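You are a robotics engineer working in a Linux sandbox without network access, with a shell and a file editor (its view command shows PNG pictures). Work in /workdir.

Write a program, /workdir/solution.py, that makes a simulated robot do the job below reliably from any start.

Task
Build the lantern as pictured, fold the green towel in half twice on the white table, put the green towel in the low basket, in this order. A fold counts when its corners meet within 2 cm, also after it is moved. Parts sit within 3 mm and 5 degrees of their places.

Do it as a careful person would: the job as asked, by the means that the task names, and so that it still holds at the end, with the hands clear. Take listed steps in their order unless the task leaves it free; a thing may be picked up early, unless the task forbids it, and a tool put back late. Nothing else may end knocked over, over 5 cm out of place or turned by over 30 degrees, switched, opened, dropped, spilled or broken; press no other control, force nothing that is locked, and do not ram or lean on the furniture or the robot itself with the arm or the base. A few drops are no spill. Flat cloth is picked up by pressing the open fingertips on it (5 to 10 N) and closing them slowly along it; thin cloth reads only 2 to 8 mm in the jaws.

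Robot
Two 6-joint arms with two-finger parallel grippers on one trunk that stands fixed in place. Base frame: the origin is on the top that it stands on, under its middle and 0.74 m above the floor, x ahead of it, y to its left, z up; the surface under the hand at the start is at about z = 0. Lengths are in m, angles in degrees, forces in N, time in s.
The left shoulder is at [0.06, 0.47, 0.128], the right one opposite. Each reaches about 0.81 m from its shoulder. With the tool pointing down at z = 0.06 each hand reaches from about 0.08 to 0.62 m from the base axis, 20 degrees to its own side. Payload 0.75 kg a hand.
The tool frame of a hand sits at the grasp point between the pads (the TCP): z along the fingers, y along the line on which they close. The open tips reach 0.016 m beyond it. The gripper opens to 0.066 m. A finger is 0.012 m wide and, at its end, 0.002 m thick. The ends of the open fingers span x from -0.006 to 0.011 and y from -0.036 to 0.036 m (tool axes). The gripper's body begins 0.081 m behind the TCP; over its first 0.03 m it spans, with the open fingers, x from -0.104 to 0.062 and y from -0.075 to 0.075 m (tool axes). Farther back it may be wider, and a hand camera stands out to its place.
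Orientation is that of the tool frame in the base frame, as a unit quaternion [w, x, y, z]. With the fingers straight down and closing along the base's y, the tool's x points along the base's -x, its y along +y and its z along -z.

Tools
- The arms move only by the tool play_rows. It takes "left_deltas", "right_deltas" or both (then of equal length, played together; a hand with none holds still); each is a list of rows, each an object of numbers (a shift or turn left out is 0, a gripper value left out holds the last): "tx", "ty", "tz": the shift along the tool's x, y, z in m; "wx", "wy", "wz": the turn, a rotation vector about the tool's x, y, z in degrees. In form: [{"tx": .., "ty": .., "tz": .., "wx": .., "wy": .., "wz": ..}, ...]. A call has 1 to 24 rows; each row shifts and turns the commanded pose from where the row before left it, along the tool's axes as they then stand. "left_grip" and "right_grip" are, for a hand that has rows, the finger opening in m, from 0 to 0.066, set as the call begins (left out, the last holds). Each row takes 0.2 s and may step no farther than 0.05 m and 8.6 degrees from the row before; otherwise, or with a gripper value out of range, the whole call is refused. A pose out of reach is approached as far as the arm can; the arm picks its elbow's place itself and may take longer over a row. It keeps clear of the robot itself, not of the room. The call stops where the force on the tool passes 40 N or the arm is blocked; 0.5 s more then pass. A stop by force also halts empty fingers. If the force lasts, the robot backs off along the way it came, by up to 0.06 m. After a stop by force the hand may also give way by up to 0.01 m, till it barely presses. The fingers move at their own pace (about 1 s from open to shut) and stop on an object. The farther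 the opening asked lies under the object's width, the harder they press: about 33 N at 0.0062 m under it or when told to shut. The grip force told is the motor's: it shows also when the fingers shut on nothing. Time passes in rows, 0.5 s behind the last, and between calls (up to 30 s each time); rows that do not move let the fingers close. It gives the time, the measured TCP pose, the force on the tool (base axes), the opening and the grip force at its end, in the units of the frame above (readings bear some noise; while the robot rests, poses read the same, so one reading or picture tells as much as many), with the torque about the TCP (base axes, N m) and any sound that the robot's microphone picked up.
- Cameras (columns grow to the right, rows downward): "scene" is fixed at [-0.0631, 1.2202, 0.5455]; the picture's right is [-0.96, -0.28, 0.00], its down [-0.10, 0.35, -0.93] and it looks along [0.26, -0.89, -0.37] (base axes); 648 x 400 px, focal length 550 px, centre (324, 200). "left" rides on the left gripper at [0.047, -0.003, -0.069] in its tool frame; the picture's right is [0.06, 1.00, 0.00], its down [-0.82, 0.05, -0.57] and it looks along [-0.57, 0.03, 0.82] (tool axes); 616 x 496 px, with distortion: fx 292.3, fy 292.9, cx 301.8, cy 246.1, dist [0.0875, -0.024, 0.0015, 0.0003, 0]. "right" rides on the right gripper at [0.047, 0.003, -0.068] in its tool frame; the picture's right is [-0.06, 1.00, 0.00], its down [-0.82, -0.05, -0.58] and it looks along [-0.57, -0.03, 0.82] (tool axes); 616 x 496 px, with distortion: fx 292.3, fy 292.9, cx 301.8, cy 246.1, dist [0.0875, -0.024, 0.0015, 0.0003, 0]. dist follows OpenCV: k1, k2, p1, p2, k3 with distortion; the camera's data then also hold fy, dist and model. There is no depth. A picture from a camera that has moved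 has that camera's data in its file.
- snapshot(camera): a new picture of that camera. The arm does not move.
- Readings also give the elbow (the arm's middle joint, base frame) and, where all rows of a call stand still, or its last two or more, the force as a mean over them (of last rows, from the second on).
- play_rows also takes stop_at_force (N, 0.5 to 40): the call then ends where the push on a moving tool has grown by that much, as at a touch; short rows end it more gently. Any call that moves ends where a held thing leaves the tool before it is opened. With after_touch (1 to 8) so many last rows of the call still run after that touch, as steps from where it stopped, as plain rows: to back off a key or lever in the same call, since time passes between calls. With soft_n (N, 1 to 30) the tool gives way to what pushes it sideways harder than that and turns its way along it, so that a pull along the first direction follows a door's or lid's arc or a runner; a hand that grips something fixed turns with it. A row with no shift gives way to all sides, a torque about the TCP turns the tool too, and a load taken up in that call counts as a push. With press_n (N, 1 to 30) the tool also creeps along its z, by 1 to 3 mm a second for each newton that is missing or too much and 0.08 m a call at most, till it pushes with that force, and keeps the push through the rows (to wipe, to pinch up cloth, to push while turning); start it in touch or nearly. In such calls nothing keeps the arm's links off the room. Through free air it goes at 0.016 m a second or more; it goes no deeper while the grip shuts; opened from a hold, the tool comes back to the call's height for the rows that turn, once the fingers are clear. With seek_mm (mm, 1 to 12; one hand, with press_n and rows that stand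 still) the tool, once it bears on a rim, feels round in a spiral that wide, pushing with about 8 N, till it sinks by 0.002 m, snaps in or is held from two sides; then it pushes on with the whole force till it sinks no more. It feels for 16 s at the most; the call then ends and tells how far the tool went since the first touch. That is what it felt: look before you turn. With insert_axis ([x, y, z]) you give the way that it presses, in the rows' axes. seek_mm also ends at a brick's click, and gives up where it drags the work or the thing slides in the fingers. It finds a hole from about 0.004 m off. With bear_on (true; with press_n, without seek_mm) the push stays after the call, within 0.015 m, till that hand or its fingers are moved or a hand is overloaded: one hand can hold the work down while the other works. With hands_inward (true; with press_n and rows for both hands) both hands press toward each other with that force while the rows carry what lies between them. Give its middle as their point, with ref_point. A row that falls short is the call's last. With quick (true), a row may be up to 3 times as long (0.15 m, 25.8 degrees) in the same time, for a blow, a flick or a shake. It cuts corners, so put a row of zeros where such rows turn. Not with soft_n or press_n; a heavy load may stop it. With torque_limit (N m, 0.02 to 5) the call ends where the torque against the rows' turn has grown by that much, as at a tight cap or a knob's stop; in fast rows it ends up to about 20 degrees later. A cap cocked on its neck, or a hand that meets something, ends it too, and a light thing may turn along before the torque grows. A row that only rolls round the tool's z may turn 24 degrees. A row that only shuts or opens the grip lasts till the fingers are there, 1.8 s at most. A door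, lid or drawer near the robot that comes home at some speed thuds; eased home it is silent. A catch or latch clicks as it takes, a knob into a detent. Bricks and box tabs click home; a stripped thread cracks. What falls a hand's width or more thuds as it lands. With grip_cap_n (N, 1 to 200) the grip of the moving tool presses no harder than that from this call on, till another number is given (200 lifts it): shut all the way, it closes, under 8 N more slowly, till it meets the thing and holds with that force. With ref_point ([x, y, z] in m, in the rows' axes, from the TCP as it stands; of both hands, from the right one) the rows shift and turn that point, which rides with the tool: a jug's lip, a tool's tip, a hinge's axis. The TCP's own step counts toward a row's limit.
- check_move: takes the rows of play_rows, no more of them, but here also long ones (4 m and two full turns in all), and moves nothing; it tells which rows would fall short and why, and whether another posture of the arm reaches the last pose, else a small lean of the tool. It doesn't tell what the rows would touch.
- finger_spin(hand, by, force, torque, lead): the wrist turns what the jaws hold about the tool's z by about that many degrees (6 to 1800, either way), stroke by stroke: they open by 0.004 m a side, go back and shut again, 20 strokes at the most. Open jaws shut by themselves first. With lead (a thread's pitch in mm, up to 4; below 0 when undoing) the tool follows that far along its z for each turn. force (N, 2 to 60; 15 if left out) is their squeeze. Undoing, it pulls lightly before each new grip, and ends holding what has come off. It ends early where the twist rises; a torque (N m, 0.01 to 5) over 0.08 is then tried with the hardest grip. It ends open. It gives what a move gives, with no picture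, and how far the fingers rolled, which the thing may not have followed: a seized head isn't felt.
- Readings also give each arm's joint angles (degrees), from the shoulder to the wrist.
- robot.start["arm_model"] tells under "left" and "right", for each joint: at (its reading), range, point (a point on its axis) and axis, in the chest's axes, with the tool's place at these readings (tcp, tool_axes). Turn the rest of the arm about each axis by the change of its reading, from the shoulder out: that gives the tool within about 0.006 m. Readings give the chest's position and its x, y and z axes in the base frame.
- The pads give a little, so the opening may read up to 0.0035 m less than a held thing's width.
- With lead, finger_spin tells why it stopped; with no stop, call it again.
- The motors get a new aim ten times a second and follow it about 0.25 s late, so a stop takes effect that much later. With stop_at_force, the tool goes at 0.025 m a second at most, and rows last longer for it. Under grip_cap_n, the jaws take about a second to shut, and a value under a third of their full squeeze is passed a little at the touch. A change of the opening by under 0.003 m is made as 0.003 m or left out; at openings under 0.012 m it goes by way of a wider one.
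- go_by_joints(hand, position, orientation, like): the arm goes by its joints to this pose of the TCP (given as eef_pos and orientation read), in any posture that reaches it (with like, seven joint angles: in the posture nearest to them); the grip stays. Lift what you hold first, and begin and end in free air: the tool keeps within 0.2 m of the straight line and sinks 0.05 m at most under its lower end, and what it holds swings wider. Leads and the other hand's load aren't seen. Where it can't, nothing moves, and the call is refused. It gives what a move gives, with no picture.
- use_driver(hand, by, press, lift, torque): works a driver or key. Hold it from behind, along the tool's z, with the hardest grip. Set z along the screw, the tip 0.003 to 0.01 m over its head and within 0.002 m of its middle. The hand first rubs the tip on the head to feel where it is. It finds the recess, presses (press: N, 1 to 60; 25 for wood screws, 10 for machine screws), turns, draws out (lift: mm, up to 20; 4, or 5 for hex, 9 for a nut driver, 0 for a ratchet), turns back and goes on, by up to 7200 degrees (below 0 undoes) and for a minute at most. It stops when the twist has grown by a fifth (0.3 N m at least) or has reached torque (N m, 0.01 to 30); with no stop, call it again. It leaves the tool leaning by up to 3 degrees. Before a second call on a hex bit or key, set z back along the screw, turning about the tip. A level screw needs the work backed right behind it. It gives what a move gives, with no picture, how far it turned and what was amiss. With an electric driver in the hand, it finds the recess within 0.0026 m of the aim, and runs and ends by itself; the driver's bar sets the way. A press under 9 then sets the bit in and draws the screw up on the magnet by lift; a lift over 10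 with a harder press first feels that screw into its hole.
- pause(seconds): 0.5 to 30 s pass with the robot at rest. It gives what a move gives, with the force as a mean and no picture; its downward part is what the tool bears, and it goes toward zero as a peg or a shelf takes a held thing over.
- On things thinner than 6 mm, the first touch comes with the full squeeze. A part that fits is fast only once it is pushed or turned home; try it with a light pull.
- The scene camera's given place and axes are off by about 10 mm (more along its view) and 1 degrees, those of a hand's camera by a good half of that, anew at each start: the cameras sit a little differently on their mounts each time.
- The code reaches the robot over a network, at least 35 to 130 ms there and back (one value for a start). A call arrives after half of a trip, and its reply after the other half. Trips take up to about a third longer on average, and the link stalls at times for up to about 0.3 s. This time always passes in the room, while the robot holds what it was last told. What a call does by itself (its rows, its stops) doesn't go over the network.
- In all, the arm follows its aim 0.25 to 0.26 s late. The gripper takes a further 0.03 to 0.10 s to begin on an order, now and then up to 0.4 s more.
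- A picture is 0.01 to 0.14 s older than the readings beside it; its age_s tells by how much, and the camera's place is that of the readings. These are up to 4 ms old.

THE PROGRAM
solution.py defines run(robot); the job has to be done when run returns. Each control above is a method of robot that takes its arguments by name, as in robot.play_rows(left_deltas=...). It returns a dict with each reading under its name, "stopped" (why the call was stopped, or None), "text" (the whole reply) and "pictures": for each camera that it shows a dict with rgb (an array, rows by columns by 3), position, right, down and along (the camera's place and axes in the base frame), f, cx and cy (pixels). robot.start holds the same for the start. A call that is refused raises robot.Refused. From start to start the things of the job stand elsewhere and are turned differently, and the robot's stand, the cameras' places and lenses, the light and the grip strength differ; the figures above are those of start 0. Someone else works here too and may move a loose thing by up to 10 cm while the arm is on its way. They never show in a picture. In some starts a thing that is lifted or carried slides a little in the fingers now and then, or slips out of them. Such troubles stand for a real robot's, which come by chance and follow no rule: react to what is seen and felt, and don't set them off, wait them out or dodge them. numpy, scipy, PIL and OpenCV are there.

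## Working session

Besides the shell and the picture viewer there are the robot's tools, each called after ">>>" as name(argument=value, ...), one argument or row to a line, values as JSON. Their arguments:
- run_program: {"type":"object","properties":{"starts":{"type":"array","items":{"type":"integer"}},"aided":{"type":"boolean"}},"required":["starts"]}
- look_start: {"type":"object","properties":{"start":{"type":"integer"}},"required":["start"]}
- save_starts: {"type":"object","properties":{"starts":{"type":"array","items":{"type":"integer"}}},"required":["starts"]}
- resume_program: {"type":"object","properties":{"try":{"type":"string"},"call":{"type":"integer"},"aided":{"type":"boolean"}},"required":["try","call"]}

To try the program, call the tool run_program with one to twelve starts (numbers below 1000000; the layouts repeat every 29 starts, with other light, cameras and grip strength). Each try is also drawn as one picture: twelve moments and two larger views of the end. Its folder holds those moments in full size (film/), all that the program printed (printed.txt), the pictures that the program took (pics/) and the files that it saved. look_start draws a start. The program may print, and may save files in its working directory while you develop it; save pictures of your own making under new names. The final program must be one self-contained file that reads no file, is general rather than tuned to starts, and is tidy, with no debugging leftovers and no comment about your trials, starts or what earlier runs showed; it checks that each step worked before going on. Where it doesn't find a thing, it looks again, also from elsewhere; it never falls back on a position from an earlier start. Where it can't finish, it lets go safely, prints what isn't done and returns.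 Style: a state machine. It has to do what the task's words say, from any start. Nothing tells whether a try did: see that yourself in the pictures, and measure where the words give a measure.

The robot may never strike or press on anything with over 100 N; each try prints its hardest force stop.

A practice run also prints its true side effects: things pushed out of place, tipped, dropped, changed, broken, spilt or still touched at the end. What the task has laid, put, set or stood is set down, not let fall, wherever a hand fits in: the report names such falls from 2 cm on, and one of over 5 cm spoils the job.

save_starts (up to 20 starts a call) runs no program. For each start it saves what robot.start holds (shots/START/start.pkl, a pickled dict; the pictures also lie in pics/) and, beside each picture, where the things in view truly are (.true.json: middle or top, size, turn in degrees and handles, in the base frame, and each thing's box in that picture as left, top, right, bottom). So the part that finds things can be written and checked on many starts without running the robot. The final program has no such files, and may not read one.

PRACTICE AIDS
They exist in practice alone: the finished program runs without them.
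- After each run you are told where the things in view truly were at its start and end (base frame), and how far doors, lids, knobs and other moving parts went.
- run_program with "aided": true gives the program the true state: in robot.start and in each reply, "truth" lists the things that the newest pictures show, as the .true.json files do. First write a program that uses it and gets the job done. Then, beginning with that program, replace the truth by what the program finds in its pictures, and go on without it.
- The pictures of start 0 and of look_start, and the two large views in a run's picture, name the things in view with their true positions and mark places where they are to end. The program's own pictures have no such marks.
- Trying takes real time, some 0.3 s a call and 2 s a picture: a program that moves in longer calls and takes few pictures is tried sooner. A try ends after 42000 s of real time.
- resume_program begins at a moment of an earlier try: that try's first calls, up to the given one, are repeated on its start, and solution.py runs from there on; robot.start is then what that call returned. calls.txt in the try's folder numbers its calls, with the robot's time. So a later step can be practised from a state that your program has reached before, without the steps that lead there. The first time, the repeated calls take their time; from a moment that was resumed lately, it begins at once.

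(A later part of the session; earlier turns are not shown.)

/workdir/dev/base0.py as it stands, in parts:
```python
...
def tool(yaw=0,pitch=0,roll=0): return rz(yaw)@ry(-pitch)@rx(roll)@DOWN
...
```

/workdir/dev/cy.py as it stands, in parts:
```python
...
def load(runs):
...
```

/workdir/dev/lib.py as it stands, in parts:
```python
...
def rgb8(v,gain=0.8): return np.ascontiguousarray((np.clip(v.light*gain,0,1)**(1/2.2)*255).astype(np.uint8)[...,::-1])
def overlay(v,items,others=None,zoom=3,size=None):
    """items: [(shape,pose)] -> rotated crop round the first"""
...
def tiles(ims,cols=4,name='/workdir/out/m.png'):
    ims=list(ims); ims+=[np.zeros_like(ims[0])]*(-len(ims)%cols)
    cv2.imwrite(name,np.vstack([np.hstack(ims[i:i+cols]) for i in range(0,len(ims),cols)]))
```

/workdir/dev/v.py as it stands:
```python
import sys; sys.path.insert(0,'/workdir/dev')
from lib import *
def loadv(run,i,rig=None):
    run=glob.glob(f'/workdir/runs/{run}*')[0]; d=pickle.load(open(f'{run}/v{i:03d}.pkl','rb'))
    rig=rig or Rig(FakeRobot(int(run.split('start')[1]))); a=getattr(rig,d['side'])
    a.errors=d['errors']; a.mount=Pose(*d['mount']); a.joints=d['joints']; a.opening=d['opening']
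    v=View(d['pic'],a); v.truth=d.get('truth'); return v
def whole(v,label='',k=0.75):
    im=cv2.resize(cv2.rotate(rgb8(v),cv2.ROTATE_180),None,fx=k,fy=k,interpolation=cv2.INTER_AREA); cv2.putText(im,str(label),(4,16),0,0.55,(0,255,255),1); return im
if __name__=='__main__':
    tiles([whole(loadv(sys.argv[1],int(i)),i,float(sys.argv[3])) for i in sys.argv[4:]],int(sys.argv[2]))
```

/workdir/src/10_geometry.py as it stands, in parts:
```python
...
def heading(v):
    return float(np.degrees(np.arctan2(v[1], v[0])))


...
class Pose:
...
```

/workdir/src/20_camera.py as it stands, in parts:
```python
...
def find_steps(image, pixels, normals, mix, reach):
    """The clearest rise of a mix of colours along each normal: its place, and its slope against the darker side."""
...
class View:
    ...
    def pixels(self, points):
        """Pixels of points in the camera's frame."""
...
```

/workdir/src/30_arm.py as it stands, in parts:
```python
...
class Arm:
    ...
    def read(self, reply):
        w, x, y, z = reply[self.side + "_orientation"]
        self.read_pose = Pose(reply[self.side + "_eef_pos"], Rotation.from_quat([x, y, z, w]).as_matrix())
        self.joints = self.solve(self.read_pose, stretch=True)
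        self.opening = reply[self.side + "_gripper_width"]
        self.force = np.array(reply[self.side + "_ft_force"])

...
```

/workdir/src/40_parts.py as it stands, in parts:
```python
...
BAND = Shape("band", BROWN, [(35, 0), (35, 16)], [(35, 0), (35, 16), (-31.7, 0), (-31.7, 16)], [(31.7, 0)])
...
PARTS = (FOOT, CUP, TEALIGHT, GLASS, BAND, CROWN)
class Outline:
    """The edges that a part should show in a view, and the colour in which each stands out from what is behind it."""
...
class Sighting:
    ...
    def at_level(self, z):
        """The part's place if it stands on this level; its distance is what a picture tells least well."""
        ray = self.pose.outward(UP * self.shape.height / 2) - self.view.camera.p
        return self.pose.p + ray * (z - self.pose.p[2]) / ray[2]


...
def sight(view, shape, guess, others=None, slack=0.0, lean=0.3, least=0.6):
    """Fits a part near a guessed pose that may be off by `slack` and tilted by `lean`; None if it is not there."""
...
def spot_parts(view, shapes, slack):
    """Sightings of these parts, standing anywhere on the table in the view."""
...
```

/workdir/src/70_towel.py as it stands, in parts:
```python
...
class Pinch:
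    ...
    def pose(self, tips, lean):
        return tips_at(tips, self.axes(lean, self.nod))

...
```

```bash
cd /workdir && python3 - <<'E'
import numpy as np
r=np.load('out/phase.npy'); ph=r[:,0]%22.5
for a in np.arange(0,22.5,1.5):
    m=(ph>=a)&(ph<a+1.5); print(a,m.sum(),'%.2f'%(r[m,1]>64.25).mean(),np.sort(r[m,1]))
E
cat > dev/t_271.py <<'E'
import sys; sys.path.insert(0,'/workdir/dev')
from v import *
for i in (44,46,60):
    v=loadv('151_start271',i); t=[t for t in v.truth if 'band' in t['name']][0]; print(t['centre'], v.tool.p, heading(-v.tool.R[:,0]))
    v2=loadv('151_start271',i+1); s=[s for s in spot_parts(v2,PARTS,0.012) if s.shape is BAND]; p=s[0].at_level(0); print('far',p,s[0].pose.p)
    for slack in (0.003,0.012,0.02,0.03):
        f=sight(v,BAND,Pose(p),{},slack,least=0.1); print(slack,f and (f.pose.p*1e3,f.match,f.extent))
    print([(s.shape.name,s.pose.p*1e3,s.match) for s in spot_parts(v,PARTS,0.05)])
    ims=[overlay(v,[(BAND,Pose(p))],size=150)]
tiles(ims,1)
E
python3 dev/t_271.py
```

```text
0.0 18 0.94 [63.6 64.8 64.9 65.  65.  65.  65.  65.  65.1 65.1 65.1 65.1 65.1 65.1
 65.1 65.1 65.1 65.3]
1.5 6 1.00 [64.8 65.  65.  65.  65.  65. ]
3.0 26 0.92 [64.  64.1 64.3 64.3 64.4 64.4 64.6 64.6 64.6 64.8 64.8 64.9 65.  65.
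 65.  65.  65.  65.  65.  65.1 65.1 65.1 65.2 65.2 65.3 65.3]
4.5 10 0.80 [63.7 64.  64.7 65.  65.  65.  65.1 65.1 65.1 65.2]
6.0 23 0.43 [61.1 61.2 61.4 61.6 63.7 63.9 64.  64.  64.1 64.2 64.2 64.2 64.2 64.4
 64.4 64.4 64.5 64.6 64.6 64.8 64.9 65.  65.5]
7.5 34 0.47 [60.5 61.  61.2 61.4 61.6 61.9 62.8 62.8 62.9 63.  63.7 63.9 64.  64.
 64.  64.1 64.2 64.2 64.3 64.3 64.4 64.4 64.5 64.6 64.6 64.6 64.6 64.7
 64.8 65.1 65.1 65.2 65.3 65.5]
9.0 14 0.29 [61.2 61.4 62.2 62.4 62.7 63.  63.2 63.4 63.6 63.7 64.3 64.7 64.7 65.2]
10.5 20 0.05 [60.9 61.1 61.2 61.4 61.4 61.6 61.9 61.9 62.4 62.8 62.9 62.9 62.9 63.2
 63.3 63.3 63.7 63.8 63.9 65.1]
12.0 9 0.11 [61.2 62.  62.2 62.8 62.9 62.9 63.7 64.1 65.4]
13.5 10 0.40 [62.4 62.8 63.5 63.8 64.  64.2 64.3 64.5 64.8 64.9]
15.0 6 0.33 [64.  64.  64.  64.2 65.3 65.4]
16.5 8 0.88 [64.  64.3 64.5 64.5 64.9 65.  65.1 65.1]
18.0 17 0.82 [64.  64.2 64.2 64.4 64.4 64.4 64.5 65.  65.1 65.1 65.1 65.1 65.1 65.3
 65.3 65.3 65.3]
19.5 9 1.00 [64.8 64.8 65.  65.  65.  65.1 65.2 65.3 65.3]
21.0 9 1.00 [64.8 65.  65.  65.  65.  65.1 65.1 65.1 65.1]
[0.582, 0.505, 0.008] [0.59 0.51 0.08] -144.52703203836094
far [0.58 0.51 0.  ] [ 0.58  0.51 -0.  ]
0.003 (array([581.37, 504.85,  -0.01]), np.float64(0.48333333333333334), np.float64(0.48333333333333334))
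0.012 (array([582.29, 505.24,   2.1 ]), np.float64(0.42777777777777776), np.float64(0.42777777777777776))
0.02 (array([582.29, 505.24,   2.1 ]), np.float64(0.42777777777777776), np.float64(0.42777777777777776))
0.03 (array([582.26, 505.23,   2.06]), np.float64(0.4111111111111111), np.float64(0.4111111111111111))
[]
[0.582, 0.505, 0.008] [0.59 0.51 0.08] -139.86698382776
far [0.58 0.51 0.  ] [ 0.58  0.51 -0.  ]
0.003 (array([581.26, 504.98,  -0.29]), np.float64(0.5), np.float64(0.5))
0.012 (array([581.26, 504.98,  -0.29]), np.float64(0.5), np.float64(0.5))
0.02 (array([581.26, 504.98,  -0.29]), np.float64(0.5), np.float64(0.5))
0.03 (array([581.26, 504.98,  -0.29]), np.float64(0.5), np.float64(0.5))
[]
[0.582, 0.505, 0.008] [0.59 0.51 0.08] -144.20440017017162
far [0.58 0.51 0.  ] [ 0.58  0.51 -0.  ]
0.003 (array([580.96, 505.08,  -0.2 ]), np.float64(0.5111111111111111), np.float64(0.5111111111111111))
0.012 (array([580.96, 505.08,  -0.2 ]), np.float64(0.5111111111111111), np.float64(0.5111111111111111))
0.02 (array([580.96, 505.08,  -0.2 ]), np.float64(0.5111111111111111), np.float64(0.5111111111111111))
0.03 (array([580.96, 505.08,  -0.2 ]), np.float64(0.5111111111111111), np.float64(0.5111111111111111))
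[]
```

```bash
cd /workdir && cat > dev/t_271.py <<'E'
import sys; sys.path.insert(0,'/workdir/dev')
from v import *
v=loadv('151_start271',60); p=np.array([0.581,0.505,0])
f=sight(v,BAND,Pose(p),{},0.003,least=0.1); o=Outline(v,BAND,f.pose,{},close=True)
found,contrast=find_steps(v.channels,o.pixels,o.normals,o.mix,2); found-=o.normals*o.mix[:,3:]
gap=((o.pixels-found)*o.normals).sum(1); print(np.c_[o.points*1e3,gap,contrast/o.strength,o.mix.argmax(1)][::6])
z=5; im=cv2.resize(rgb8(v,1.5),None,fx=z,fy=z,interpolation=cv2.INTER_CUBIC)
for q,g,c,s in zip(o.pixels,gap,contrast,o.strength): cv2.circle(im,tuple(np.int32((q+.5)*z)),2,(0,0,255) if c<0.04*s else (0,255,0) if abs(g)<1.3 else (255,0,0),-1)
c=o.pixels.mean(0)*z; cv2.imwrite('out/m.png',cv2.getRectSubPix(im,(900,900),tuple(map(float,c))))
E
python3 dev/t_271.py; sed -n '/^def find_steps/,/^$/p' src/20_camera.py
```

```text
[[ 35.     0.    16.    -0.97   0.02   2.  ]
 [ 31.97  14.24  16.     0.06   0.06   2.  ]
 [ 23.42  26.01  16.     0.24   0.21   2.  ]
 [ 10.82  33.29  16.     0.15   0.34   2.  ]
 [ -3.66  34.81  16.     0.11   0.34   2.  ]
 [-17.5   30.31  16.     0.19   0.21   2.  ]
 [-28.32  20.57  16.    -0.32   0.19   2.  ]
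 [-34.24   7.28  16.    -0.12   0.21   2.  ]
 [-34.24  -7.28  16.     0.09   0.32   2.  ]
 [-28.32 -20.57  16.    -0.17   0.47   2.  ]
 [-17.5  -30.31  16.     0.38   0.58   2.  ]
 [ -3.66 -34.81  16.     0.34   0.47   2.  ]
 [ 10.82 -33.29  16.     0.3    0.31   2.  ]
 [ 23.42 -26.01  16.    -1.59   0.03   2.  ]
 [ 31.97 -14.24  16.    -0.52   0.01   2.  ]
 [ 31.7    0.     0.     2.     0.     2.  ]
 [ 28.96  12.89   0.     2.     0.     2.  ]
 [ 21.21  23.56   0.     1.87   0.2    2.  ]
 [  9.8   30.15   0.     2.     0.11   2.  ]
 [ -3.31  31.53   0.     2.     0.     2.  ]
 [-15.85  27.45   0.     2.    -0.     2.  ]
 [-25.65  18.63   0.     2.    -0.     2.  ]
 [-31.01   6.59   0.     2.    -0.     2.  ]
 [-31.01  -6.59   0.     2.    -0.     2.  ]
 [-25.65 -18.63   0.     2.    -0.     2.  ]
 [-15.85 -27.45   0.    -0.2    0.07   2.  ]
 [ -3.31 -31.53   0.     0.06   0.09   2.  ]
 [  9.8  -30.15   0.     0.39   0.06   2.  ]
 [ 21.21 -23.56   0.    -0.18   0.03   2.  ]
 [ 28.96 -12.89   0.     2.    -0.     2.  ]]
def find_steps(image, pixels, normals, mix, reach):
    """The clearest rise of a mix of colours along each normal: its place, and its slope against the darker side."""
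    steps = np.arange(-reach - 2.5, reach + 2.51, 0.5)
    profile = (sample(image, pixels[:, None] + normals[:, None] * steps[:, None]) * mix[..., None, :]).sum(2)
    rise = profile[:, 5:-3] - profile[:, 3:-5]
    before, peak, after = rise[:, :-2], rise[:, 1:-1], rise[:, 2:]
    darker = np.minimum(np.abs(profile[:, :-10]), np.abs(profile[:, 10:]))
    contrast = peak / (darker + 0.02) * ((peak >= before) & (peak >= after))
    offset = steps[5:-5] + 0.25 * (before - after) / np.minimum(before - 2 * peak + after, -1e-9)
    best = np.arange(len(pixels)), contrast.argmax(1)
    return pixels + normals * np.clip(offset[best], -reach, reach)[:, None], contrast[best]
```

View /workdir/out/m.png

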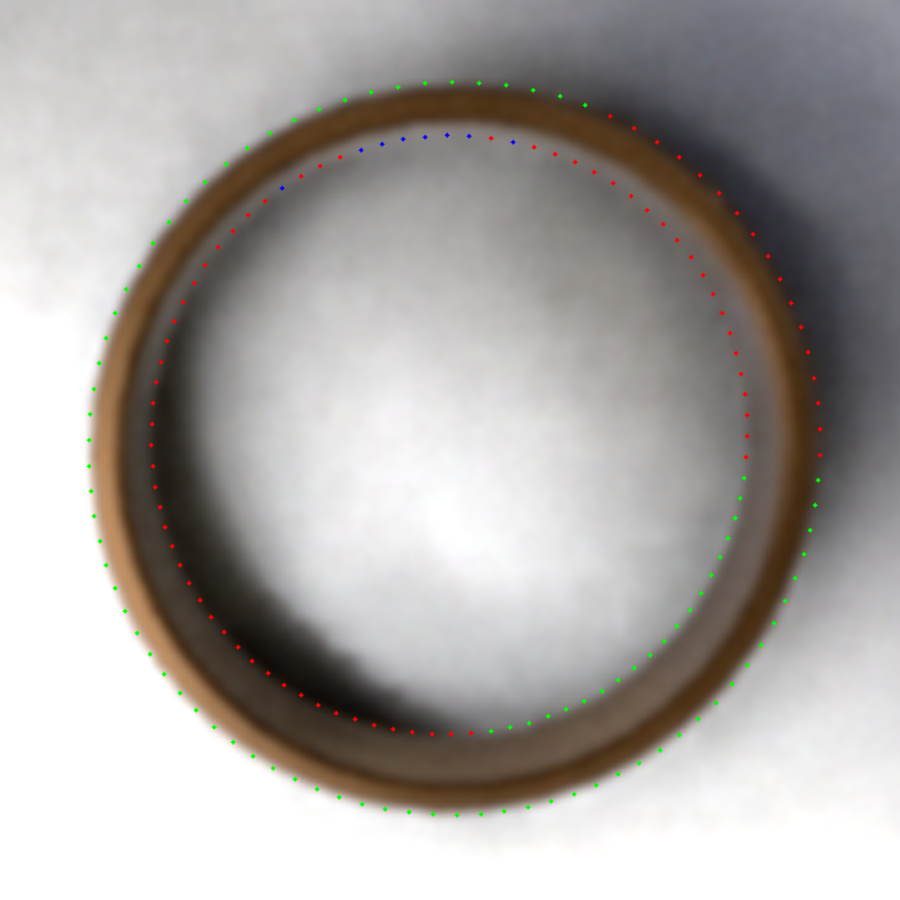

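```bash
cd /workdir && python3 - <<'E'
import glob,re,numpy as np,collections
D=collections.defaultdict(list)
for d in sorted(glob.glob('runs/*_start*')):
    if int(d.split('/')[1][:3])<88: continue
    try: L=open(d+'/notes.txt').read().split('\n')
    except: continue
    cur=None
    for l in L:
        m=re.search(r'\[(\d\.\d\d) (\d\.\d\d)\]',l)
        if l.startswith('pick '): cur=l.split()[1]; D['pick '+cur].append(float(m[1]))
        if l.startswith('held '): D['held '+cur].append(float(m[1]))
        if l.startswith('after') and m: D['after '+cur].append(float(m[1]))
        if l.startswith('foot') and m: D['foot'].append(float(m[1]))
for k in sorted(D): print(k,len(D[k]),np.sort(D[k])[:8],np.percentile(D[k],[10,50]))
E
cat runs/{1[0-5]?,09?}_start*/notes.txt | grep TROUBLE | sort | uniq -c | sort -rn
```

```text
     68 TROUBLE the fingers have missed the band
     17 TROUBLE the fingers have missed the towel
     16 TROUBLE the band has been moved
     16 TROUBLE stopped in row 5 (left hand): the held thing left the tool
     16 TROUBLE a corner of the towel is not where it was
     16 TROUBLE a corner of the fold is not to be seen
     15 TROUBLE the glass is not in sight
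     14 TROUBLE stopped in row 4 (left hand): the held thing left the tool
     11 TROUBLE the tealight does not sit in its place
      9 TROUBLE the foot has been moved
      7 TROUBLE the tealight has been moved
      7 TROUBLE the glass has been moved
      7 TROUBLE the glass does not sit in its place
      7 TROUBLE the fingers have not caught all layers
      7 TROUBLE the cup has been moved
      7 TROUBLE the crown does not sit in its place
      7 TROUBLE stopped in row 1 (left hand): the held thing left the tool
      6 TROUBLE stopped in row 6 (left hand): the held thing left the tool
      6 TROUBLE stopped in row 10 (left hand): the force on the tool passed its limit at 45 N (the readings are from after the stop)
      6 TROUBLE a finger has come down on the glass
      5 TROUBLE the crown is not held as it should be
      5 TROUBLE stopped in row 3 (right hand): the force on the tool passed its limit at 40 N (the readings are from after the stop)
      5 TROUBLE stopped in row 10 (left hand): the force on the tool passed its limit at 47 N (the readings are from after the stop)
      5 TROUBLE stopped in row 10 (left hand): the force on the tool passed its limit at 43 N (the readings are from after the stop)
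      4 TROUBLE the tealight is not in sight
      4 TROUBLE stopped in row 2 (left hand): the held thing left the tool
      4 TROUBLE stopped in row 10 (left hand): the force on the tool passed its limit at 46 N (the readings are from after the stop)
      3 TROUBLE the towel does not do as it should
      3 TROUBLE the tealight does not go in
      3 TROUBLE the cup does not sit in its place
      3 TROUBLE the crown is not in sight
      3 TROUBLE the crown has been moved
      3 TROUBLE stopped in row 8 (right hand): the force on the tool passed its limit at 41 N (the readings are from after the stop)
      3 TROUBLE stopped in row 8 (right hand): the force on the tool passed its limit at 40 N (the readings are from after the stop)
      3 TROUBLE stopped in row 3 (left hand): the held thing left the tool
      3 TROUBLE stopped in row 2 (right hand): the force on the tool passed its limit at 42 N (the readings are from after the stop)
      2 TROUBLE the lowest layer has stayed on the table
      2 TROUBLE the left hand cannot reach [ 0.2 -0.2  0.1]
      2 TROUBLE the basket is not in sight
      2 TROUBLE the band does not sit in its place
      2 TROUBLE stopped in row 7 (left hand): the held thing left the tool
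      2 TROUBLE stopped in row 4 (right hand): the force on the tool passed its limit at 40 N (the readings are from after the stop)
      2 TROUBLE stopped in row 4 (left hand): the force on the tool passed its limit at 43 N (the readings are from after the stop)
      2 TROUBLE stopped in row 4 (left hand): the force on the tool passed its limit at 40 N (the readings are from after the stop)
      2 TROUBLE stopped in row 2 (right hand): the force on the tool passed its limit at 40 N (the readings are from after the stop)
      2 TROUBLE stopped in row 10 (left hand): the force on the tool passed its limit at 52 N (the readings are from after the stop)
      2 TROUBLE stopped in row 10 (left hand): the force on the tool passed its limit at 48 N (the readings are from after the stop)
      2 TROUBLE stopped in row 10 (left hand): the force on the tool passed its limit at 40 N (the readings are from after the stop)
      1 TROUBLE the right hand cannot reach [ 0.3 -0.4  0. ]
      1 TROUBLE the cup is not held as it should be
      1 TROUBLE the band is not held as it should be
      1 TROUBLE stopped in row 9 (right hand): the force on the tool passed its limit at 42 N (the readings are from after the stop)
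      1 TROUBLE stopped in row 9 (right hand): the force on the tool passed its limit at 40 N (the readings are from after the stop)
      1 TROUBLE stopped in row 8 (right hand): the force on the tool passed its limit at 44 N (the readings are from after the stop)
      1 TROUBLE stopped in row 8 (right hand): the force on the tool passed its limit at 43 N (the readings are from after the stop)
      1 TROUBLE stopped in row 8 (left hand): the held thing left the tool
      1 TROUBLE stopped in row 7 (left hand): the force on the tool passed its limit at 51 N (the readings are from after the stop)
      1 TROUBLE stopped in row 6 (right hand): the force on the tool passed its limit at 40 N (the readings are from after the stop)
      1 TROUBLE stopped in row 4 (left hand): the force on the tool passed its limit at 52 N (the readings are from after the stop)
      1 TROUBLE stopped in row 4 (left hand): the force on the tool passed its limit at 45 N (the readings are from after the stop)
      1 TROUBLE stopped in row 3 (right hand): the force on the tool passed its limit at 60 N (the readings are from after the stop)
      1 TROUBLE stopped in row 3 (right hand): the force on the tool passed its limit at 41 N (the readings are from after the stop)
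      1 TROUBLE stopped in row 3 (left hand): the force on the tool passed its limit at 50 N (the readings are from after the stop)
      1 TROUBLE stopped in row 3 (left hand): the force on the tool passed its limit at 43 N (the readings are from after the stop)
      1 TROUBLE stopped in row 2 (right hand): the force on the tool passed its limit at 64 N (the readings are from after the stop)
      1 TROUBLE stopped in row 2 (left hand): the force on the tool passed its limit at 54 N (the readings are from after the stop)
      1 TROUBLE stopped in row 2 (left hand): the force on the tool passed its limit at 53 N (the readings are from after the stop)
      1 TROUBLE stopped in row 2 (left hand): the force on the tool passed its limit at 52 N (the readings are from after the stop)
      1 TROUBLE stopped in row 2 (left hand): the force on the tool passed its limit at 50 N (the readings are from after the stop)
      1 TROUBLE stopped in row 2 (left hand): the force on the tool passed its limit at 48 N (the readings are from after the stop)
      1 TROUBLE stopped in row 2 (left hand): the force on the tool passed its limit at 46 N (the readings are from after the stop)
      1 TROUBLE stopped in row 2 (left hand): the force on the tool passed its limit at 42 N (the readings are from after the stop)
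      1 TROUBLE stopped in row 2 (left hand): the force on the tool passed its limit at 41 N (the readings are from after the stop)
      1 TROUBLE stopped in row 2 (left hand): the force on the tool passed its limit at 40 N (the readings are from after the stop)
      1 TROUBLE stopped in row 17 (left hand): the held thing left the tool
      1 TROUBLE stopped in row 16 (left hand): the held thing left the tool
      1 TROUBLE stopped in row 13 (left hand): the held thing left the tool
      1 TROUBLE stopped in row 11 (left hand): the force on the tool passed its limit at 50 N (the readings are from after the stop)
      1 TROUBLE stopped in row 10 (right hand): the force on the tool passed its limit at 41 N (the readings are from after the stop)
      1 TROUBLE stopped in row 10 (left hand): the held thing left the tool
      1 TROUBLE stopped in row 10 (left hand): the force on the tool passed its limit at 51 N (the readings are from after the stop)
      1 TROUBLE stopped in row 10 (left hand): the force on the tool passed its limit at 50 N (the readings are from after the stop)
      1 TROUBLE stopped in row 10 (left hand): the force on the tool passed its limit at 49 N (the readings are from after the stop)
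      1 TROUBLE stopped in row 10 (left hand): the force on the tool passed its limit at 44 N (the readings are from after the stop)
      1 TROUBLE stopped in row 10 (left hand): the force on the tool passed its limit at 42 N (the readings are from after the stop)
      1 TROUBLE stopped in row 1 (left hand): the force on the tool passed its limit at 52 N (the readings are from after the stop)
      1 TROUBLE some of the lantern's parts are not in sightTraceback (most recent call last):
  File "<stdin>", line 12, in <module>
TypeError: can only concatenate str (not "NoneType") to str
```

```bash
cd /workdir && cat src/70_towel.py
```

```text
# ---------------------------------------------------------------- handling the towel

LOOKOUTS = [(0.35, 0.1, 0.0), (0.35, -0.2, 0.0), (0.35, -0.45, 0.0), (0.35, 0.35, 0.0)]
INSET = 0.018                              # how far from its tip the fingers take a corner
CORNER_OPENING = 0.058
# How far the hands aim beyond their goals and beside them. The inner layers of the second fold come out longer
# than the outer ones; the first fold is laid aside by half of that, so that both pairs of corners share it.
FIRST_AIM, SECOND_AIM = {"left": (0.022, 0.011), "right": (0.032, 0.016)}, {"left": (0.018, -0.004)}
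# The way of the lower fingertip in under the folded towel: the share of the depth, and how far beside the hold.
SLICE, SLICE_LEAN = [(-0.33, 0.105), (0.22, 0.055), (0.61, 0.022), (0.83, -0.008), (1.0, 0.006)], 42
# The way of the fingertips as they lay it in the basket: along it, share of the way across, height, lean, rows.
# The hand leans as the towel lands just as it did when it took it, so that the upper half keeps its length.
LAY = [(0.06, 0.25, 0.315, 30, 6), (0.135, 0.25, 0.222, 42, 7), (0.1, 0.3, 0.183, 42, 4), (0.028, 0.5, 0.107, 42, 6),
       (-0.03, 0.6, 0.055, 30, 5), (-0.065, 0.6, 0.038, 30, 4)]
LEDGE = 0.011                              # how far the uppermost of four layers may end short of the others
TUG_LEAN, TUG_STROKE = 15, 0.014
EMPTY = 0.001                              # fingers that shut farther than this hold no cloth
HOLDING = {1: 0.002, 2: 0.004, 4: 0.0085}  # and farther than this, not all of so many layers


def within_reach(arm, tips, R):
    """The hand with its fingertips at a point, leaning away from the shoulder as far as that takes."""
    for lean in range(0, 61):
        pose = tips_at(tips, turned(direction(arm.bearing(tips) - 90) * lean) @ R)
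        joints = arm.joints_for(pose)
        if joints is not None and joints[2] > 36:
            return pose
    raise Trouble(f"the {arm.side} hand cannot reach {tips.round(3)}")


def at_ease(arm, *poses):
    """Whether the arm reaches these poses with some way left in every joint."""
    joints = [arm.joints_for(pose, margin=4) for pose in poses]
    return all(q is not None and q[2] > 36 for q in joints)


def track(arm, stops):
    """Rows that take the fingertips through these (point, axes, number of rows)."""
    last, path = Pose(arm.target.outward(TIPS), arm.target.R), []
    for point, R, count in stops:
        goal = Pose(point, within_reach(arm, point, R).R)
        between = [last.toward(goal, (i + 1) / count) for i in range(count)]
        path += [arm.needs(within_reach(arm, pose.p, pose.R)) for pose in between]
        last = goal
    return path


def rise_angle(layers, opening):
    """The lean at which one fingertip stands on the table and the other on so many layers."""
    return np.degrees(np.arcsin(min(0.5, (0.0035, 0.0055)[layers - 1] / max(opening, MM))))


def edge_at(rim, across):
    """How far inward the towel begins at a place beside a corner."""
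    inward = rim[(np.abs(rim[:, 1] - across) < 0.008) & (np.abs(rim[:, 0]) < 0.02), 0]
    return inward.mean() - 0.001 if len(inward) else 0.0


class Pinch:
    """A hand's hold on an edge of the towel: the outer finger comes from beside it, the inner one from above."""

    def __init__(self, arm, inward, facing, aside=0.0, depth=0.04, opening=0.055):
        self.arm, self.inward, self.opening = arm, inward, opening
        self.along, self.across = direction(inward), direction(inward + 90)
        self.facing = facing               # where the camera looks, from the inward heading
        self.aside = aside                 # how far the hold is from the corner, along `across`
        self.depth = depth                 # and how far from the edge
        self.nod = 0.0

    def axes(self, lean, nod=0.0):
        """The hand with its fingertips leaning inward, and by `nod` the way that the camera looks."""
        return turned(-self.across * lean) @ hand_axes(self.inward + self.facing, nod)

    def pose(self, tips, lean):
        return tips_at(tips, self.axes(lean, self.nod))

    def gape(self, opening, lean):
        """From between the fingertips to the tip of the inner finger."""
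        jaws = self.axes(lean, self.nod)[:, 1]
        return jaws * np.sign(jaws @ self.along) * opening / 2


class Hands:
    """What the two hands can do with cloth: look at it, slide it, take it, carry it and let it go."""

    def __init__(self, rig, lantern):
        self.rig, self.left, self.right = rig, rig.left, rig.right
        self.lantern, self.basket = lantern, None
        self.paths, self.summit = {}, 0    # the carry under way, and the row from which it goes on rather than back

    def other(self, arm):
        return self.right if arm is self.left else self.left

    def nearer_arm(self, point):
        return self.left if point[1] > 0 else self.right

    def room(self, arm, pose, opening=OPEN):
        """How far the hand in this pose stays from the other hand, the lantern, the trunk, the basket and the table's back."""
        points, others = pose.outward(hand_hull(opening)), self.other(arm).target.outward(hand_hull(0.0))
        posts = np.array([(*self.lantern[:2], FOOT.radius, SEAT[CROWN] + CROWN.height), (0, 0, 0.05, 0.5)])
        return min(np.linalg.norm(points[:, None] - others, axis=2).min() - 0.025, clearance(points, posts),
                   self.basket.clearance(points) - 0.004, (0.545 + 0.3 * points[:, 2] - points[:, 0]).min())

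    def reach(self, arm, pose, opening=OPEN):
        """Goes to a pose over the lantern and the basket, or just over the towel if it is near."""
        arm.travel(pose, 0.07 if length((arm.target.p - pose.p)[:2]) < 0.08 else 0.15, opening)

    def park(self, arm):
        bearing = -35 if arm is self.left else 35
        pose = Pose(at_height(arm.shoulder + direction(bearing) * 0.2, 0.22), hand_axes(bearing))
        if length(arm.target.p - pose.p) > 0.02:
            arm.travel(pose, 0.15, OPEN)

    def camera_over(self, arm, spot, yaw, height, lean=0):
        """The hand with its camera at this height and the spot in the part of the picture that the fingers leave free."""
        for lean in range(lean, 50, 2):
            R = hand_axes(yaw, lean)
            eye = at_height(spot, height) - direction(yaw) * height * np.tan(np.radians(lean + 14))
            pose = Pose(eye - R @ arm.mount.p, R)
            if arm.reaches(pose) and arm.needs(pose)[2] > 34:
                return pose
        raise Trouble(f"the {arm.side} hand cannot look at {spot.round(3)}")

    def look_at(self, spot):
        arm = self.nearer_arm(spot)
        self.park(self.other(arm))
        arm.travel(self.camera_over(arm, spot, arm.bearing(spot), 0.32), 0.15, OPEN)
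        return arm.look()

    def inspect(self, arm, corner, slack=0.035):
        """Looks closely at a corner of the towel; gives that of the uppermost layer and that of the outline."""
        ways = []
        for aside in (0, -20, 20, -40, 40, -60, 60):
            for lean in (14, 6):
                try:
                    pose = self.camera_over(arm, corner.tip, corner.inward + aside, 0.165, lean)
                except Trouble:
                    continue
                ways += [pose] if self.room(arm, pose) > 0.015 else []
        self.reach(arm, ways[0] if ways else self.camera_over(arm, corner.tip, arm.bearing(corner.tip), 0.2))
        view = arm.look()
        lowest = Corner(at_height(corner.tip, level(1)), corner.inward)
        return find_corner(view, corner, slack), find_corner(view, lowest, slack, uppermost=False)

    def settle(self, arm, point, R, opening=None):
        """Brings the fingertips to rest at a point in free air, from above."""
        for attempt in range(5):
            arm.play(arm.ease_down(tips_at(point, R), 0.005), opening)
            if length(arm.tips - point) < 0.0012:
                break

    def touch(self, arm, point, R, opening=None):
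        """Lowers the fingertips till they bear on something near this point; gives their height."""
        self.settle(arm, point + UP * 0.013, R, opening)
        for height in point[2] + np.arange(0.003, -0.016, -0.0015):
            arm.move(tips_at(at_height(point, height), R), step=0.003, free=False)
            if arm.tips[2] > height + 0.002:
                return arm.tips[2]
        raise Trouble("the fingers find nothing to rest on")

    def slide(self, grip, goal, turn, layers):
        """Slides and turns the towel by pressing the open fingertips on it."""
        def poses(yaw, lean, z):
            return [tips_at(at_height(grip + (goal - grip) * share, z), hand_axes(yaw + turn * share, lean)) for share in np.linspace(0, 1, 7)]

        ways = [(lean + abs(wrapped(yaw + turn / 2 - arm.bearing(grip))) / 10, arm, yaw, lean)
                for arm in (self.left, self.right) for yaw in heading(goal - grip) + np.array([0, 180]) for lean in range(0, 46, 3)
                if at_ease(arm, *poses(yaw, lean, 0.0), *poses(yaw, lean, 0.06))]
        if not ways:
            raise Trouble("the towel is out of reach")
        _, arm, yaw, lean = min(ways, key=lambda way: way[0])
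        self.park(self.other(arm))
        self.reach(arm, poses(yaw, lean, 0.06)[0])
        height = self.touch(arm, at_height(grip, layers * LAYER), hand_axes(yaw, lean)) - 0.0035
        arm.move(*poses(yaw, lean, height), step=0.008, free=False)
        note("slid", arm.side, lean, grip / MM, (goal - grip) / MM, turn, (arm.tips - goal) / MM, arm.force)
        arm.move(arm.target.shifted(UP * 0.05), step=0.01)

    def way_to(self, arm, corner):
        """The hand's axes for a corner: the fingers close across it, and lean only along it."""
        ways = []
        for half_turn in (0, 180):
            for skew in range(-15, 16, 5):
                for lean in range(-21, 46, 3):
                    poses = [tips_at(corner.inset(INSET) + UP * z, hand_axes(corner.inward + half_turn + skew, lean)) for z in (0, 0.05)]
                    if at_ease(arm, *poses):
                        room = min(0.02, *(self.room(arm, pose, CORNER_OPENING) for pose in poses))
                        awkward = abs(lean) * (2 if lean < 0 else 1) + 1.5 * abs(skew) + half_turn / 10 + abs(arm.needs(poses[0])[5]) / 10
                        ways += [(awkward - 2 * room / MM, poses[0].R, room, half_turn, skew, lean)] if room > 0 else []
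        if not ways:
            raise Trouble("a corner of the towel is out of reach")
        note("way", arm.side, *min(ways, key=lambda way: way[0])[2:])
        return min(ways, key=lambda way: way[0])[1]

    def take(self, arm, corner, below=0):
        """Takes a corner from above: one that lies within the towel, or one with so many layers right under it."""
        for attempt in range(2):
            R = self.way_to(arm, corner)
            self.reach(arm, tips_at(corner.inset(INSET) + UP * 0.05, R))
            guess, corner = corner, find_corner(arm.look(), corner, 0.04)
            if corner is None:
                raise Trouble("a corner of the towel is not where it was")
            if length(corner.tip - guess.tip) < 0.025 and abs(wrapped(corner.inward - guess.inward)) < 15:
                break
        place, beside = corner.inset(INSET), at_height(corner.inset(-0.025), 0)
        under = self.touch(arm, beside if below else at_height(place, LAYER), R, CORNER_OPENING) + below * LAYER
        self.settle(arm, at_height(place, under + 0.02), R)
        lowest = min(under + 0.0015, level(below + 2))                 # the fingers shut just clear of the cloth below
        for height in np.arange(under + 0.0045, lowest, -0.0014):
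            path = arm.line(tips_at(at_height(place, height + 0.0005), R), step=0.002)
            arm.play([None] * 3 * (arm.opening < 0.02) + path, CORNER_OPENING, free=False)
            if arm.tips[2] > height + 0.0005:
                arm.move(arm.target.shifted(UP * (height - arm.tips[2])), step=0.0015, free=False)
            if arm.tips[2] < lowest:
                self.settle(arm, at_height(place, height), R)
            at = arm.tips - at_height(place, under)
            arm.hold_still(5, grip=0)
            note("take", arm.side, "touch", under / MM, "shut", at / MM, "lean", 180 - Pose(R=R).tilt(), "w", arm.opening / MM)
            if arm.opening > EMPTY:
                return corner
        raise Trouble("the fingers have missed the towel")

    def sight_edge(self, pinch, corner, layers, stations):
        """Looks closely at the edge beside a corner, with a nod that suits these (inward, across, lean) of the fingertips.
        Gives a frame at the corner, with x inward, and the towel's rim in it."""
        arm, height = pinch.arm, level((layers + 1) // 2)
        frame = Pose(at_height(corner.tip, 0), about_z(pinch.inward))

        def poses(nod):
            lookout = frame.outward(np.array([0.01, np.clip(pinch.aside, -0.02, 0.02), 0])) - pinch.axes(0, max(nod, 0))[:, 2] * 0.08
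            places = [(lookout, 4 * layers)] + [(frame.outward(np.array([x, y, 0])), tilt) for x, y, tilt in stations]
            return [tips_at(place, pinch.axes(tilt, nod)) for place, tilt in places]

        for attempt in range(2):
            nods = [nod for nod in range(-30, 31, 3) if at_ease(arm, *poses(nod))]
            if not nods:
                raise Trouble("an edge of the towel is out of reach")
            pinch.nod = min(nods, key=abs)
            self.reach(arm, poses(pinch.nod)[0])
            view = arm.look()
            guess, corner = corner, find_corner(view, Corner(at_height(corner.tip, height), corner.inward), 0.035, uppermost=False)
            if corner is None:
                raise Trouble("a corner of the towel is not where it was")
            frame = Pose(at_height(corner.tip, 0), frame.R)
            if length((corner.tip - guess.tip)[:2]) < 0.025:
                break
        return frame, frame.inward(np.pad(Spread([view], height).rim, ((0, 0), (0, 1))))

    def straddle(self, pinch, corner, layers):
        """Sets the open fingers astride the edge beside a corner and presses them down."""
        arm, lean = pinch.arm, rise_angle(layers, pinch.opening)
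        scooping = [(pinch.depth, pinch.aside, rise_angle(layers, 0))] if layers > 1 else []
        frame, rim = self.sight_edge(pinch, corner, layers, [(0.01, pinch.aside, lean)] + scooping)
        edge, R = frame.outward(np.array([edge_at(rim, pinch.aside), pinch.aside, 0])), pinch.axes(lean, pinch.nod)
        middle = edge + pinch.along * (pinch.depth - pinch.opening / 2)
        touch = self.touch(arm, middle + UP * layers * 0.002, R, pinch.opening)
        give = 0.007 * length((middle - arm.shoulder)[:2])             # the arm is the softer the farther it reaches
        arm.move(tips_at(at_height(middle, touch - give), R), step=0.002, free=False)
        pinch.depth, pinch.aside = (arm.tips - edge) @ pinch.along + pinch.opening / 2, frame.inward(arm.tips)[1]
< truncated lines 262-315 >
...tems()}, {}, free=free)
        note("carried", *[(arm.tips - stops[arm][-1][0]) / MM for arm in stops], *[arm.opening / MM for arm in stops])
        self.paths = {}

    def release(self, *arms, opening=0.04, away=UP * 0.05):
        self.rig.play({arm: [None] * 4 for arm in arms}, {arm: opening for arm in arms}, free=False)
        self.rig.play({arm: track(arm, [(arm.target.outward(TIPS) + away, arm.target.R, 5)]) for arm in arms}, {})

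    def let_go(self):
        """Ends a carry that was cut short, at its nearer end, and opens the hands there."""
        paths, self.paths = self.paths, {}
        if any(EMPTY < arm.opening < 0.03 for arm in paths):
            row = int(np.mean([np.abs(np.array(path) - arm.joints).sum(1).argmin() for arm, path in paths.items()]))
            self.rig.play({arm: path[row:] if row > self.summit else path[row:0:-1] for arm, path in paths.items()}, {}, free=False)
        for arm in (self.left, self.right):
            if EMPTY < arm.opening < 0.03 and arm.tips[2] > 0.1:
                arm.play(track(arm, [(at_height(arm.tips, 0.09), arm.target.R, 12)]), free=False)
            if arm.opening < 0.03 or arm.tips[2] < 0.03:
                self.release(arm, opening=max(0.04, arm.opening), away=-arm.target.R[:, 2] * 0.06)


class Towel:
    """The towel's part of the job. The first fold goes from far to near, the second from left to right."""

    def __init__(self, rig, lantern):
        self.hands, self.left, self.right = Hands(rig, lantern), rig.left, rig.right
        self.rig = rig
        self.spread = None                 # the towel as last seen
        self.size = None                   # of the open towel
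        self.folds = 0
        self.goals = {}                    # the corners on which each hand has laid its own
        self.tops = {}                     # and its own, as they were seen to lie there
        self.overhang = 0.0                # how far other layers stand out beyond the lowest
        self.open_corner = None            # where all four corners lie, when it is folded twice
        self.pinch = None                  # the hold by which the folded towel is carried

    def find_basket(self):
        hands, views = self.hands, []
        for spot in sorted(np.array(LOOKOUTS), key=lambda spot: spot[1]):
            views.append(hands.look_at(spot))
            basket = find_basket(views, spot, 3)
            if basket:
                views += [hands.look_at(basket.middle + direction(basket.turn) * end) for end in (-0.12, 0.06)]
                basket = find_basket(views, basket.middle, 4, basket.turn + np.arange(-9, 9.1, 1))
            if basket:
                hands.basket = basket
                return
        raise Trouble("the basket is not in sight")

    def look_over(self):
        """Looks till the towel's whole outline has been seen, and tells from its size how often it is folded."""
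        views, spots = [], ([self.spread.middle] if self.spread else []) + list(np.array(LOOKOUTS))
        while spots and len(views) < 10:
            views.append(self.hands.look_at(spots.pop(0)))
            spread = Spread(views, level(min(self.folds + 1, 2)))
            if spread.area > 0.01 and len(spread.unseen) < 8:
                self.spread = spread.measure()
                self.size = self.size or spread.depth * spread.width
                self.folds = int(np.clip(round(np.log2(self.size / (spread.depth * spread.width))), 0, 2))
                self.open_corner = Corner(spread.corners[0].tip, spread.turn + 45)
                note("spread", self.folds, spread.area * 1e4, spread.middle[:2] / MM, spread.turn, *[c.tip[:2] / MM for c in spread.corners])
                return spread
            if spread.area > 0.01:
                crowd = (np.linalg.norm(spread.unseen[:, None] - spread.unseen, axis=2) < 0.1).sum(1)
                spots.insert(0, at_height(spread.unseen[crowd.argmax()], 0))
        raise Trouble("the towel is not wholly in sight")

    def flaps(self):
        """The corners that lie turned over on the open towel, each with the place where it belongs."""
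        flaps = [(self.spread.flap(corner), corner.tip) for corner in self.spread.corners]
        return [(flap, place) for flap, place in flaps if flap]

    def turn_back(self, corners, below=0):
        """Each hand takes a corner and lays it out flat at its place."""
        stops = {}
        for arm, (corner, place) in corners.items():
            start = self.hands.take(arm, corner, below).tip
            way, half, R = unit(at_height(place - start, 0)), length(place - start) / 2, arm.target.R
            stops[arm] = [(at_height(start + way * (half - 0.015), max(half - 0.025, 0.035)), R, 6 + 3 * below),
                          (at_height(place - way * min(0.065, 0.8 * half), 0.035), turned(np.cross(UP, way) * 15) @ R, 7 + 3 * below)]
        self.hands.carry(stops, 1)
        self.hands.release(*stops)

    def open_flap(self):
        corner, place = self.flaps()[-1]
        arm = self.hands.nearer_arm(0.7 * corner.tip + 0.3 * place)
        self.hands.park(self.hands.other(arm))
        self.turn_back({arm: (corner, place)})

    def open_fold(self):
        spread = self.spread
        back = direction(spread.turn) * 2 * spread.depth if self.folds == 1 else direction(spread.turn + 90) * 2 * spread.width
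        self.turn_back({arm: (top, top.tip + back + unit(back) * 0.04) for arm, top in self.tops.items()}, self.folds)

    def place(self):
        """Where the towel's middle should lie for the next step: in reach, and clear of the basket and the lantern."""
        basket, half = self.hands.basket, self.spread.width / 2
        rim = basket.frame.outward(np.array([[-1, 1, 0], [1, 1, 0]]) * [basket.LENGTH / 2, basket.WIDTH / 2, 0])[:, 1].max()
        right_end = max(min(-0.16, self.hands.lantern[1] - 0.11 - 2 * half), rim + 0.155)
        return np.array([(0.325, 0.275, 0.275)[self.folds], right_end + half, 0.0])

    def out_of_place(self):
        off = (self.place() - self.spread.middle)[:2]
        return off[1] > 0.015 + 0.003 * self.folds or (np.abs(off) > ((0.015, 0.015), (0.045, 0.025), (0.07, 0.05))[self.folds]).any() or abs(self.spread.turn) > (8, 12, 25)[self.folds]

    def slide(self):
        place, middle, turn = self.place(), self.spread.middle, -self.spread.turn
        way = place - middle
        if length(way) < 0.03 and abs(turn) > 5:                   # it is turned by drawing one end aside
            way = direction(self.spread.turn + 90) * np.sign(way[1])
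        grip = middle if self.folds == 2 else self.spread.leading_spot(way, 0.038)
        self.hands.slide(grip, place + about_z(turn) @ (grip - middle), turn, 2 ** self.folds)
        self.spread.middle = place

    def fold(self, pinches, goals, span, aim, lean):
        """Lifts the pinched edge upright, sights the goals of its corners again and lays it down on them."""
        hands, layers = self.hands, 2 ** self.folds
        arms, rows = [pinch.arm for pinch in pinches], int(span / 0.035)
        note("shut", *[arm.opening / MM for arm in arms]); tr(self, '')
        if any(arm.opening < HOLDING[layers] for arm in arms):
            raise Trouble("the fingers have missed the towel")
        self.goals = dict(zip(arms, goals))

        def stop(pinch, height, lean, rows, back=0.0, nod=0.0):
            """The fingertips with so much of the cloth hanging from them, the rest lying where it belongs."""
            height = min(height, span / 2 - pinch.depth)
            place = (at_height(self.goals[pinch.arm].tip, height + 0.002 + 0.006 * layers) + pinch.across * (pinch.aside + aim[pinch.arm.side][1])
                     + pinch.along * (aim[pinch.arm.side][0] - pinch.depth - height - back))
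            return place, pinch.axes(lean, nod), rows

        hands.carry({pinch.arm: [(at_height(pinch.arm.tips, 0.025) + pinch.along * 0.015, pinch.arm.target.R, 3),
                                 stop(pinch, span, 12, rows, 0.01, -12 * self.folds)] for pinch in pinches}, 2, free=True)
        for pinch in pinches:
            expected = self.goals[pinch.arm]
            goal = self.goals[pinch.arm] = find_corner(pinch.arm.look(), expected, 0.04, uppermost=False) or expected
            note("goal", pinch.arm.side, (goal.tip - expected.tip)[:2] / MM)
        hands.carry({pinch.arm: [stop(pinch, span, 10, 2), stop(pinch, 0.05, -0.6 * lean, rows),
                                 stop(pinch, 0.015 + 0.005 * layers, -lean, 5)] for pinch in pinches}, 0)
        hands.release(*arms, opening=0.03, away=pinches[0].along * 0.04 + UP * 0.035)

    def fold_once(self):
        near_right, far_right, far_left, near_left = self.spread.corners
        inward, arms = self.spread.turn + 180, (self.right, self.left)
        pinches = [Pinch(self.right, inward, -90, -0.018, opening=0.045), Pinch(self.left, inward, 90, 0.018, opening=0.045)]
        for pinch, corner in zip(pinches, (far_right, far_left)):
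            self.hands.straddle(pinch, corner, 1)
        self.rig.play({arm: [None] * 5 for arm in arms}, dict.fromkeys(arms, 0), free=False)
        for pinch in pinches:              # any other hold than on a plain pleat leaves less of the edge beyond the jaws
            pinch.depth -= np.interp(pinch.arm.opening, (0.003, 0.004, 0.008), (0.005, 0.0, 0.004))
        goals = [Corner(goal.tip - direction(inward) * 0.015, goal.inward) for goal in (near_right, near_left)]
        self.fold(pinches, goals, self.spread.depth, FIRST_AIM, 35)

    def fold_twice(self):
        near_right, _, _, near_left = self.spread.corners
        pinch = Pinch(self.left, self.spread.turn - 90, 90, 0.05, 0.043, 0.049)
        self.hands.park(self.right)
        self.hands.straddle(pinch, near_left, 2)
        self.hands.scoop(pinch)
        self.fold([pinch], [near_right], self.spread.width, SECOND_AIM, 10)

    def misfit(self):
        """How far the uppermost corners lie from those below; one that doesn't show is taken to lie where it was sighted."""
        near_right, _, _, near_left = self.spread.corners
        corners = {self.right: near_right, self.left: near_left} if self.folds == 1 else {self.left: near_right}
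        self.hands.park(self.right)
        gaps, self.tops = [], {}
        for arm, corner in corners.items():
            top, outline = self.hands.inspect(arm, Corner(at_height(corner.tip, level(2 * self.folds)), corner.inward))
            if top is None or outline is None:
                raise Trouble("a corner of the fold is not to be seen")
            self.tops[arm] = top
            gaps += [length((top.tip - lower.tip)[:2]) for lower in (outline, self.goals.get(arm, outline))]
            self.overhang = (self.goals.get(arm, outline).tip - outline.tip) @ direction(self.spread.turn + 90)
            note("misfit", arm.side, (top.tip - outline.tip)[:2] / MM, (top.tip - self.goals.get(arm, outline).tip)[:2] / MM)
        self.goals = {}
        return max(gaps)

    def even_up(self, floor):
        """Draws the uppermost layer farther out if it ends short of the others; tells whether it had to."""
        pinch = Pinch(self.right, self.open_corner.inward + 45, -90, -0.022, opening=0.032)
        self.hands.park(self.left)
        frame, rim = self.hands.sight_edge(pinch, self.open_corner, 4, [(0.02, pinch.aside, TUG_LEAN)])
        self.open_corner.tip = frame.p
        ledge = ledge_width(self.right.look(), frame, floor + level(4))
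        note("ledge", ledge / MM)
        if ledge > LEDGE:
            self.hands.tug(pinch, frame.outward(np.array([edge_at(rim, pinch.aside) + 0.005, pinch.aside, floor + 0.011])))
        return ledge > LEDGE

    def pick_up(self):
        """Takes all four layers by their open end, beside the corners, and lifts them till they hang free."""
        hands, arm, corner = self.hands, self.right, self.open_corner
        self.pinch = pinch = Pinch(arm, self.spread.turn + 90, -90, -0.032, np.clip(0.02 + self.overhang, 0.036, 0.048))
        hands.slice_under(pinch, corner)
        note("shut", arm.opening / MM); tr(self, '')
        if arm.opening < HOLDING[4]:
            raise Trouble("the fingers have not caught all layers")
        start = arm.tips

        def lift(*stops, free=True):
            hands.carry({arm: [(at_height(start, z) + pinch.along * inward, pinch.axes(lean, pinch.nod), rows)
                               for inward, z, lean, rows in stops]}, len(stops), free)

        lift((0.025, 0.075, 30, 5), (0.055, 0.13, 12, 5))
        strip = corner.tip + pinch.along * 0.043 - pinch.across * 0.05
        green, _, valid = cloth_from_above(arm.look(), Chart(strip - (0.03, 0.012, 0), strip + (0.03, 0.012, 0), 0.002), level(1))
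        note("left behind", (green * valid).sum() / valid.sum() * 100, valid.mean() * 100)
        if (green * valid).sum() > 0.5 * valid.sum():
            lift((0.025, 0.075, 30, 5), (0.0, start[2] + 0.003, SLICE_LEAN, 5), free=False)
            self.overhang = max(self.overhang, 0.016) + 0.008
            raise Trouble("the lowest layer has stayed on the table")
        lift((0.075, 0.22, 12, 4), (0.075, 0.33, 12, 4))

    def lay_in(self):
        """Sights the basket again, lets the towel's lower end down at its far end and draws the rest toward the near end."""
        hands, arm = self.hands, self.right
        centred = self.spread.depth / 2 + self.pinch.aside

        def over_basket(x, y, z, lean, rows):
            point, axes = hands.basket.frame.outward(np.array([x, y, z])), Pinch(arm, hands.basket.turn, -90).axes
            lean = next((less for less in range(lean, 0, -3) if at_ease(arm, tips_at(point, axes(less)))), 12)
            return point, axes(lean), rows

        views = []
        for x, y, rows in ((0.0, 0.13, 16), (0.08, 0.06, 4), (-0.08, 0.06, 5)):
            hands.carry({arm: [over_basket(x, y, 0.33, 12, rows)]}, 0, free=True)
            views.append(arm.look())
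            seen = find_basket(views, hands.basket.middle, 4, hands.basket.turn + np.arange(-30, 31, 1.5))
            if seen:
                hands.basket = seen if length(seen.middle - hands.basket.middle) > 0.015 else hands.basket
                break
        stops = [over_basket(x, centred * share, z, lean, rows) for x, share, z, lean, rows in LAY]
        note("lean", *[180 - Pose(R=R).tilt() for _, R, _ in stops])
        hands.carry({arm: stops}, 0); tr(self, '')
        hands.release(arm, away=-arm.target.R[:, 2] * 0.07)

    def lies_in_basket(self):
        basket = self.hands.basket
        spread = Spread([self.hands.look_at(basket.middle + direction(basket.turn) * end) for end in (-0.1, 0.04)], 0.025)
        note("inside", spread.area * 1e4, basket.overstep(np.pad(spread.rim, ((0, 0), (0, 1)))) / MM)
        if spread.area < 0.02 or basket.overstep(np.pad(spread.rim, ((0, 0), (0, 1)))) > 0.008:
            return False
        self.open_corner = Corner(spread.measure().corners[3].tip, spread.turn - 45)
        return True
```

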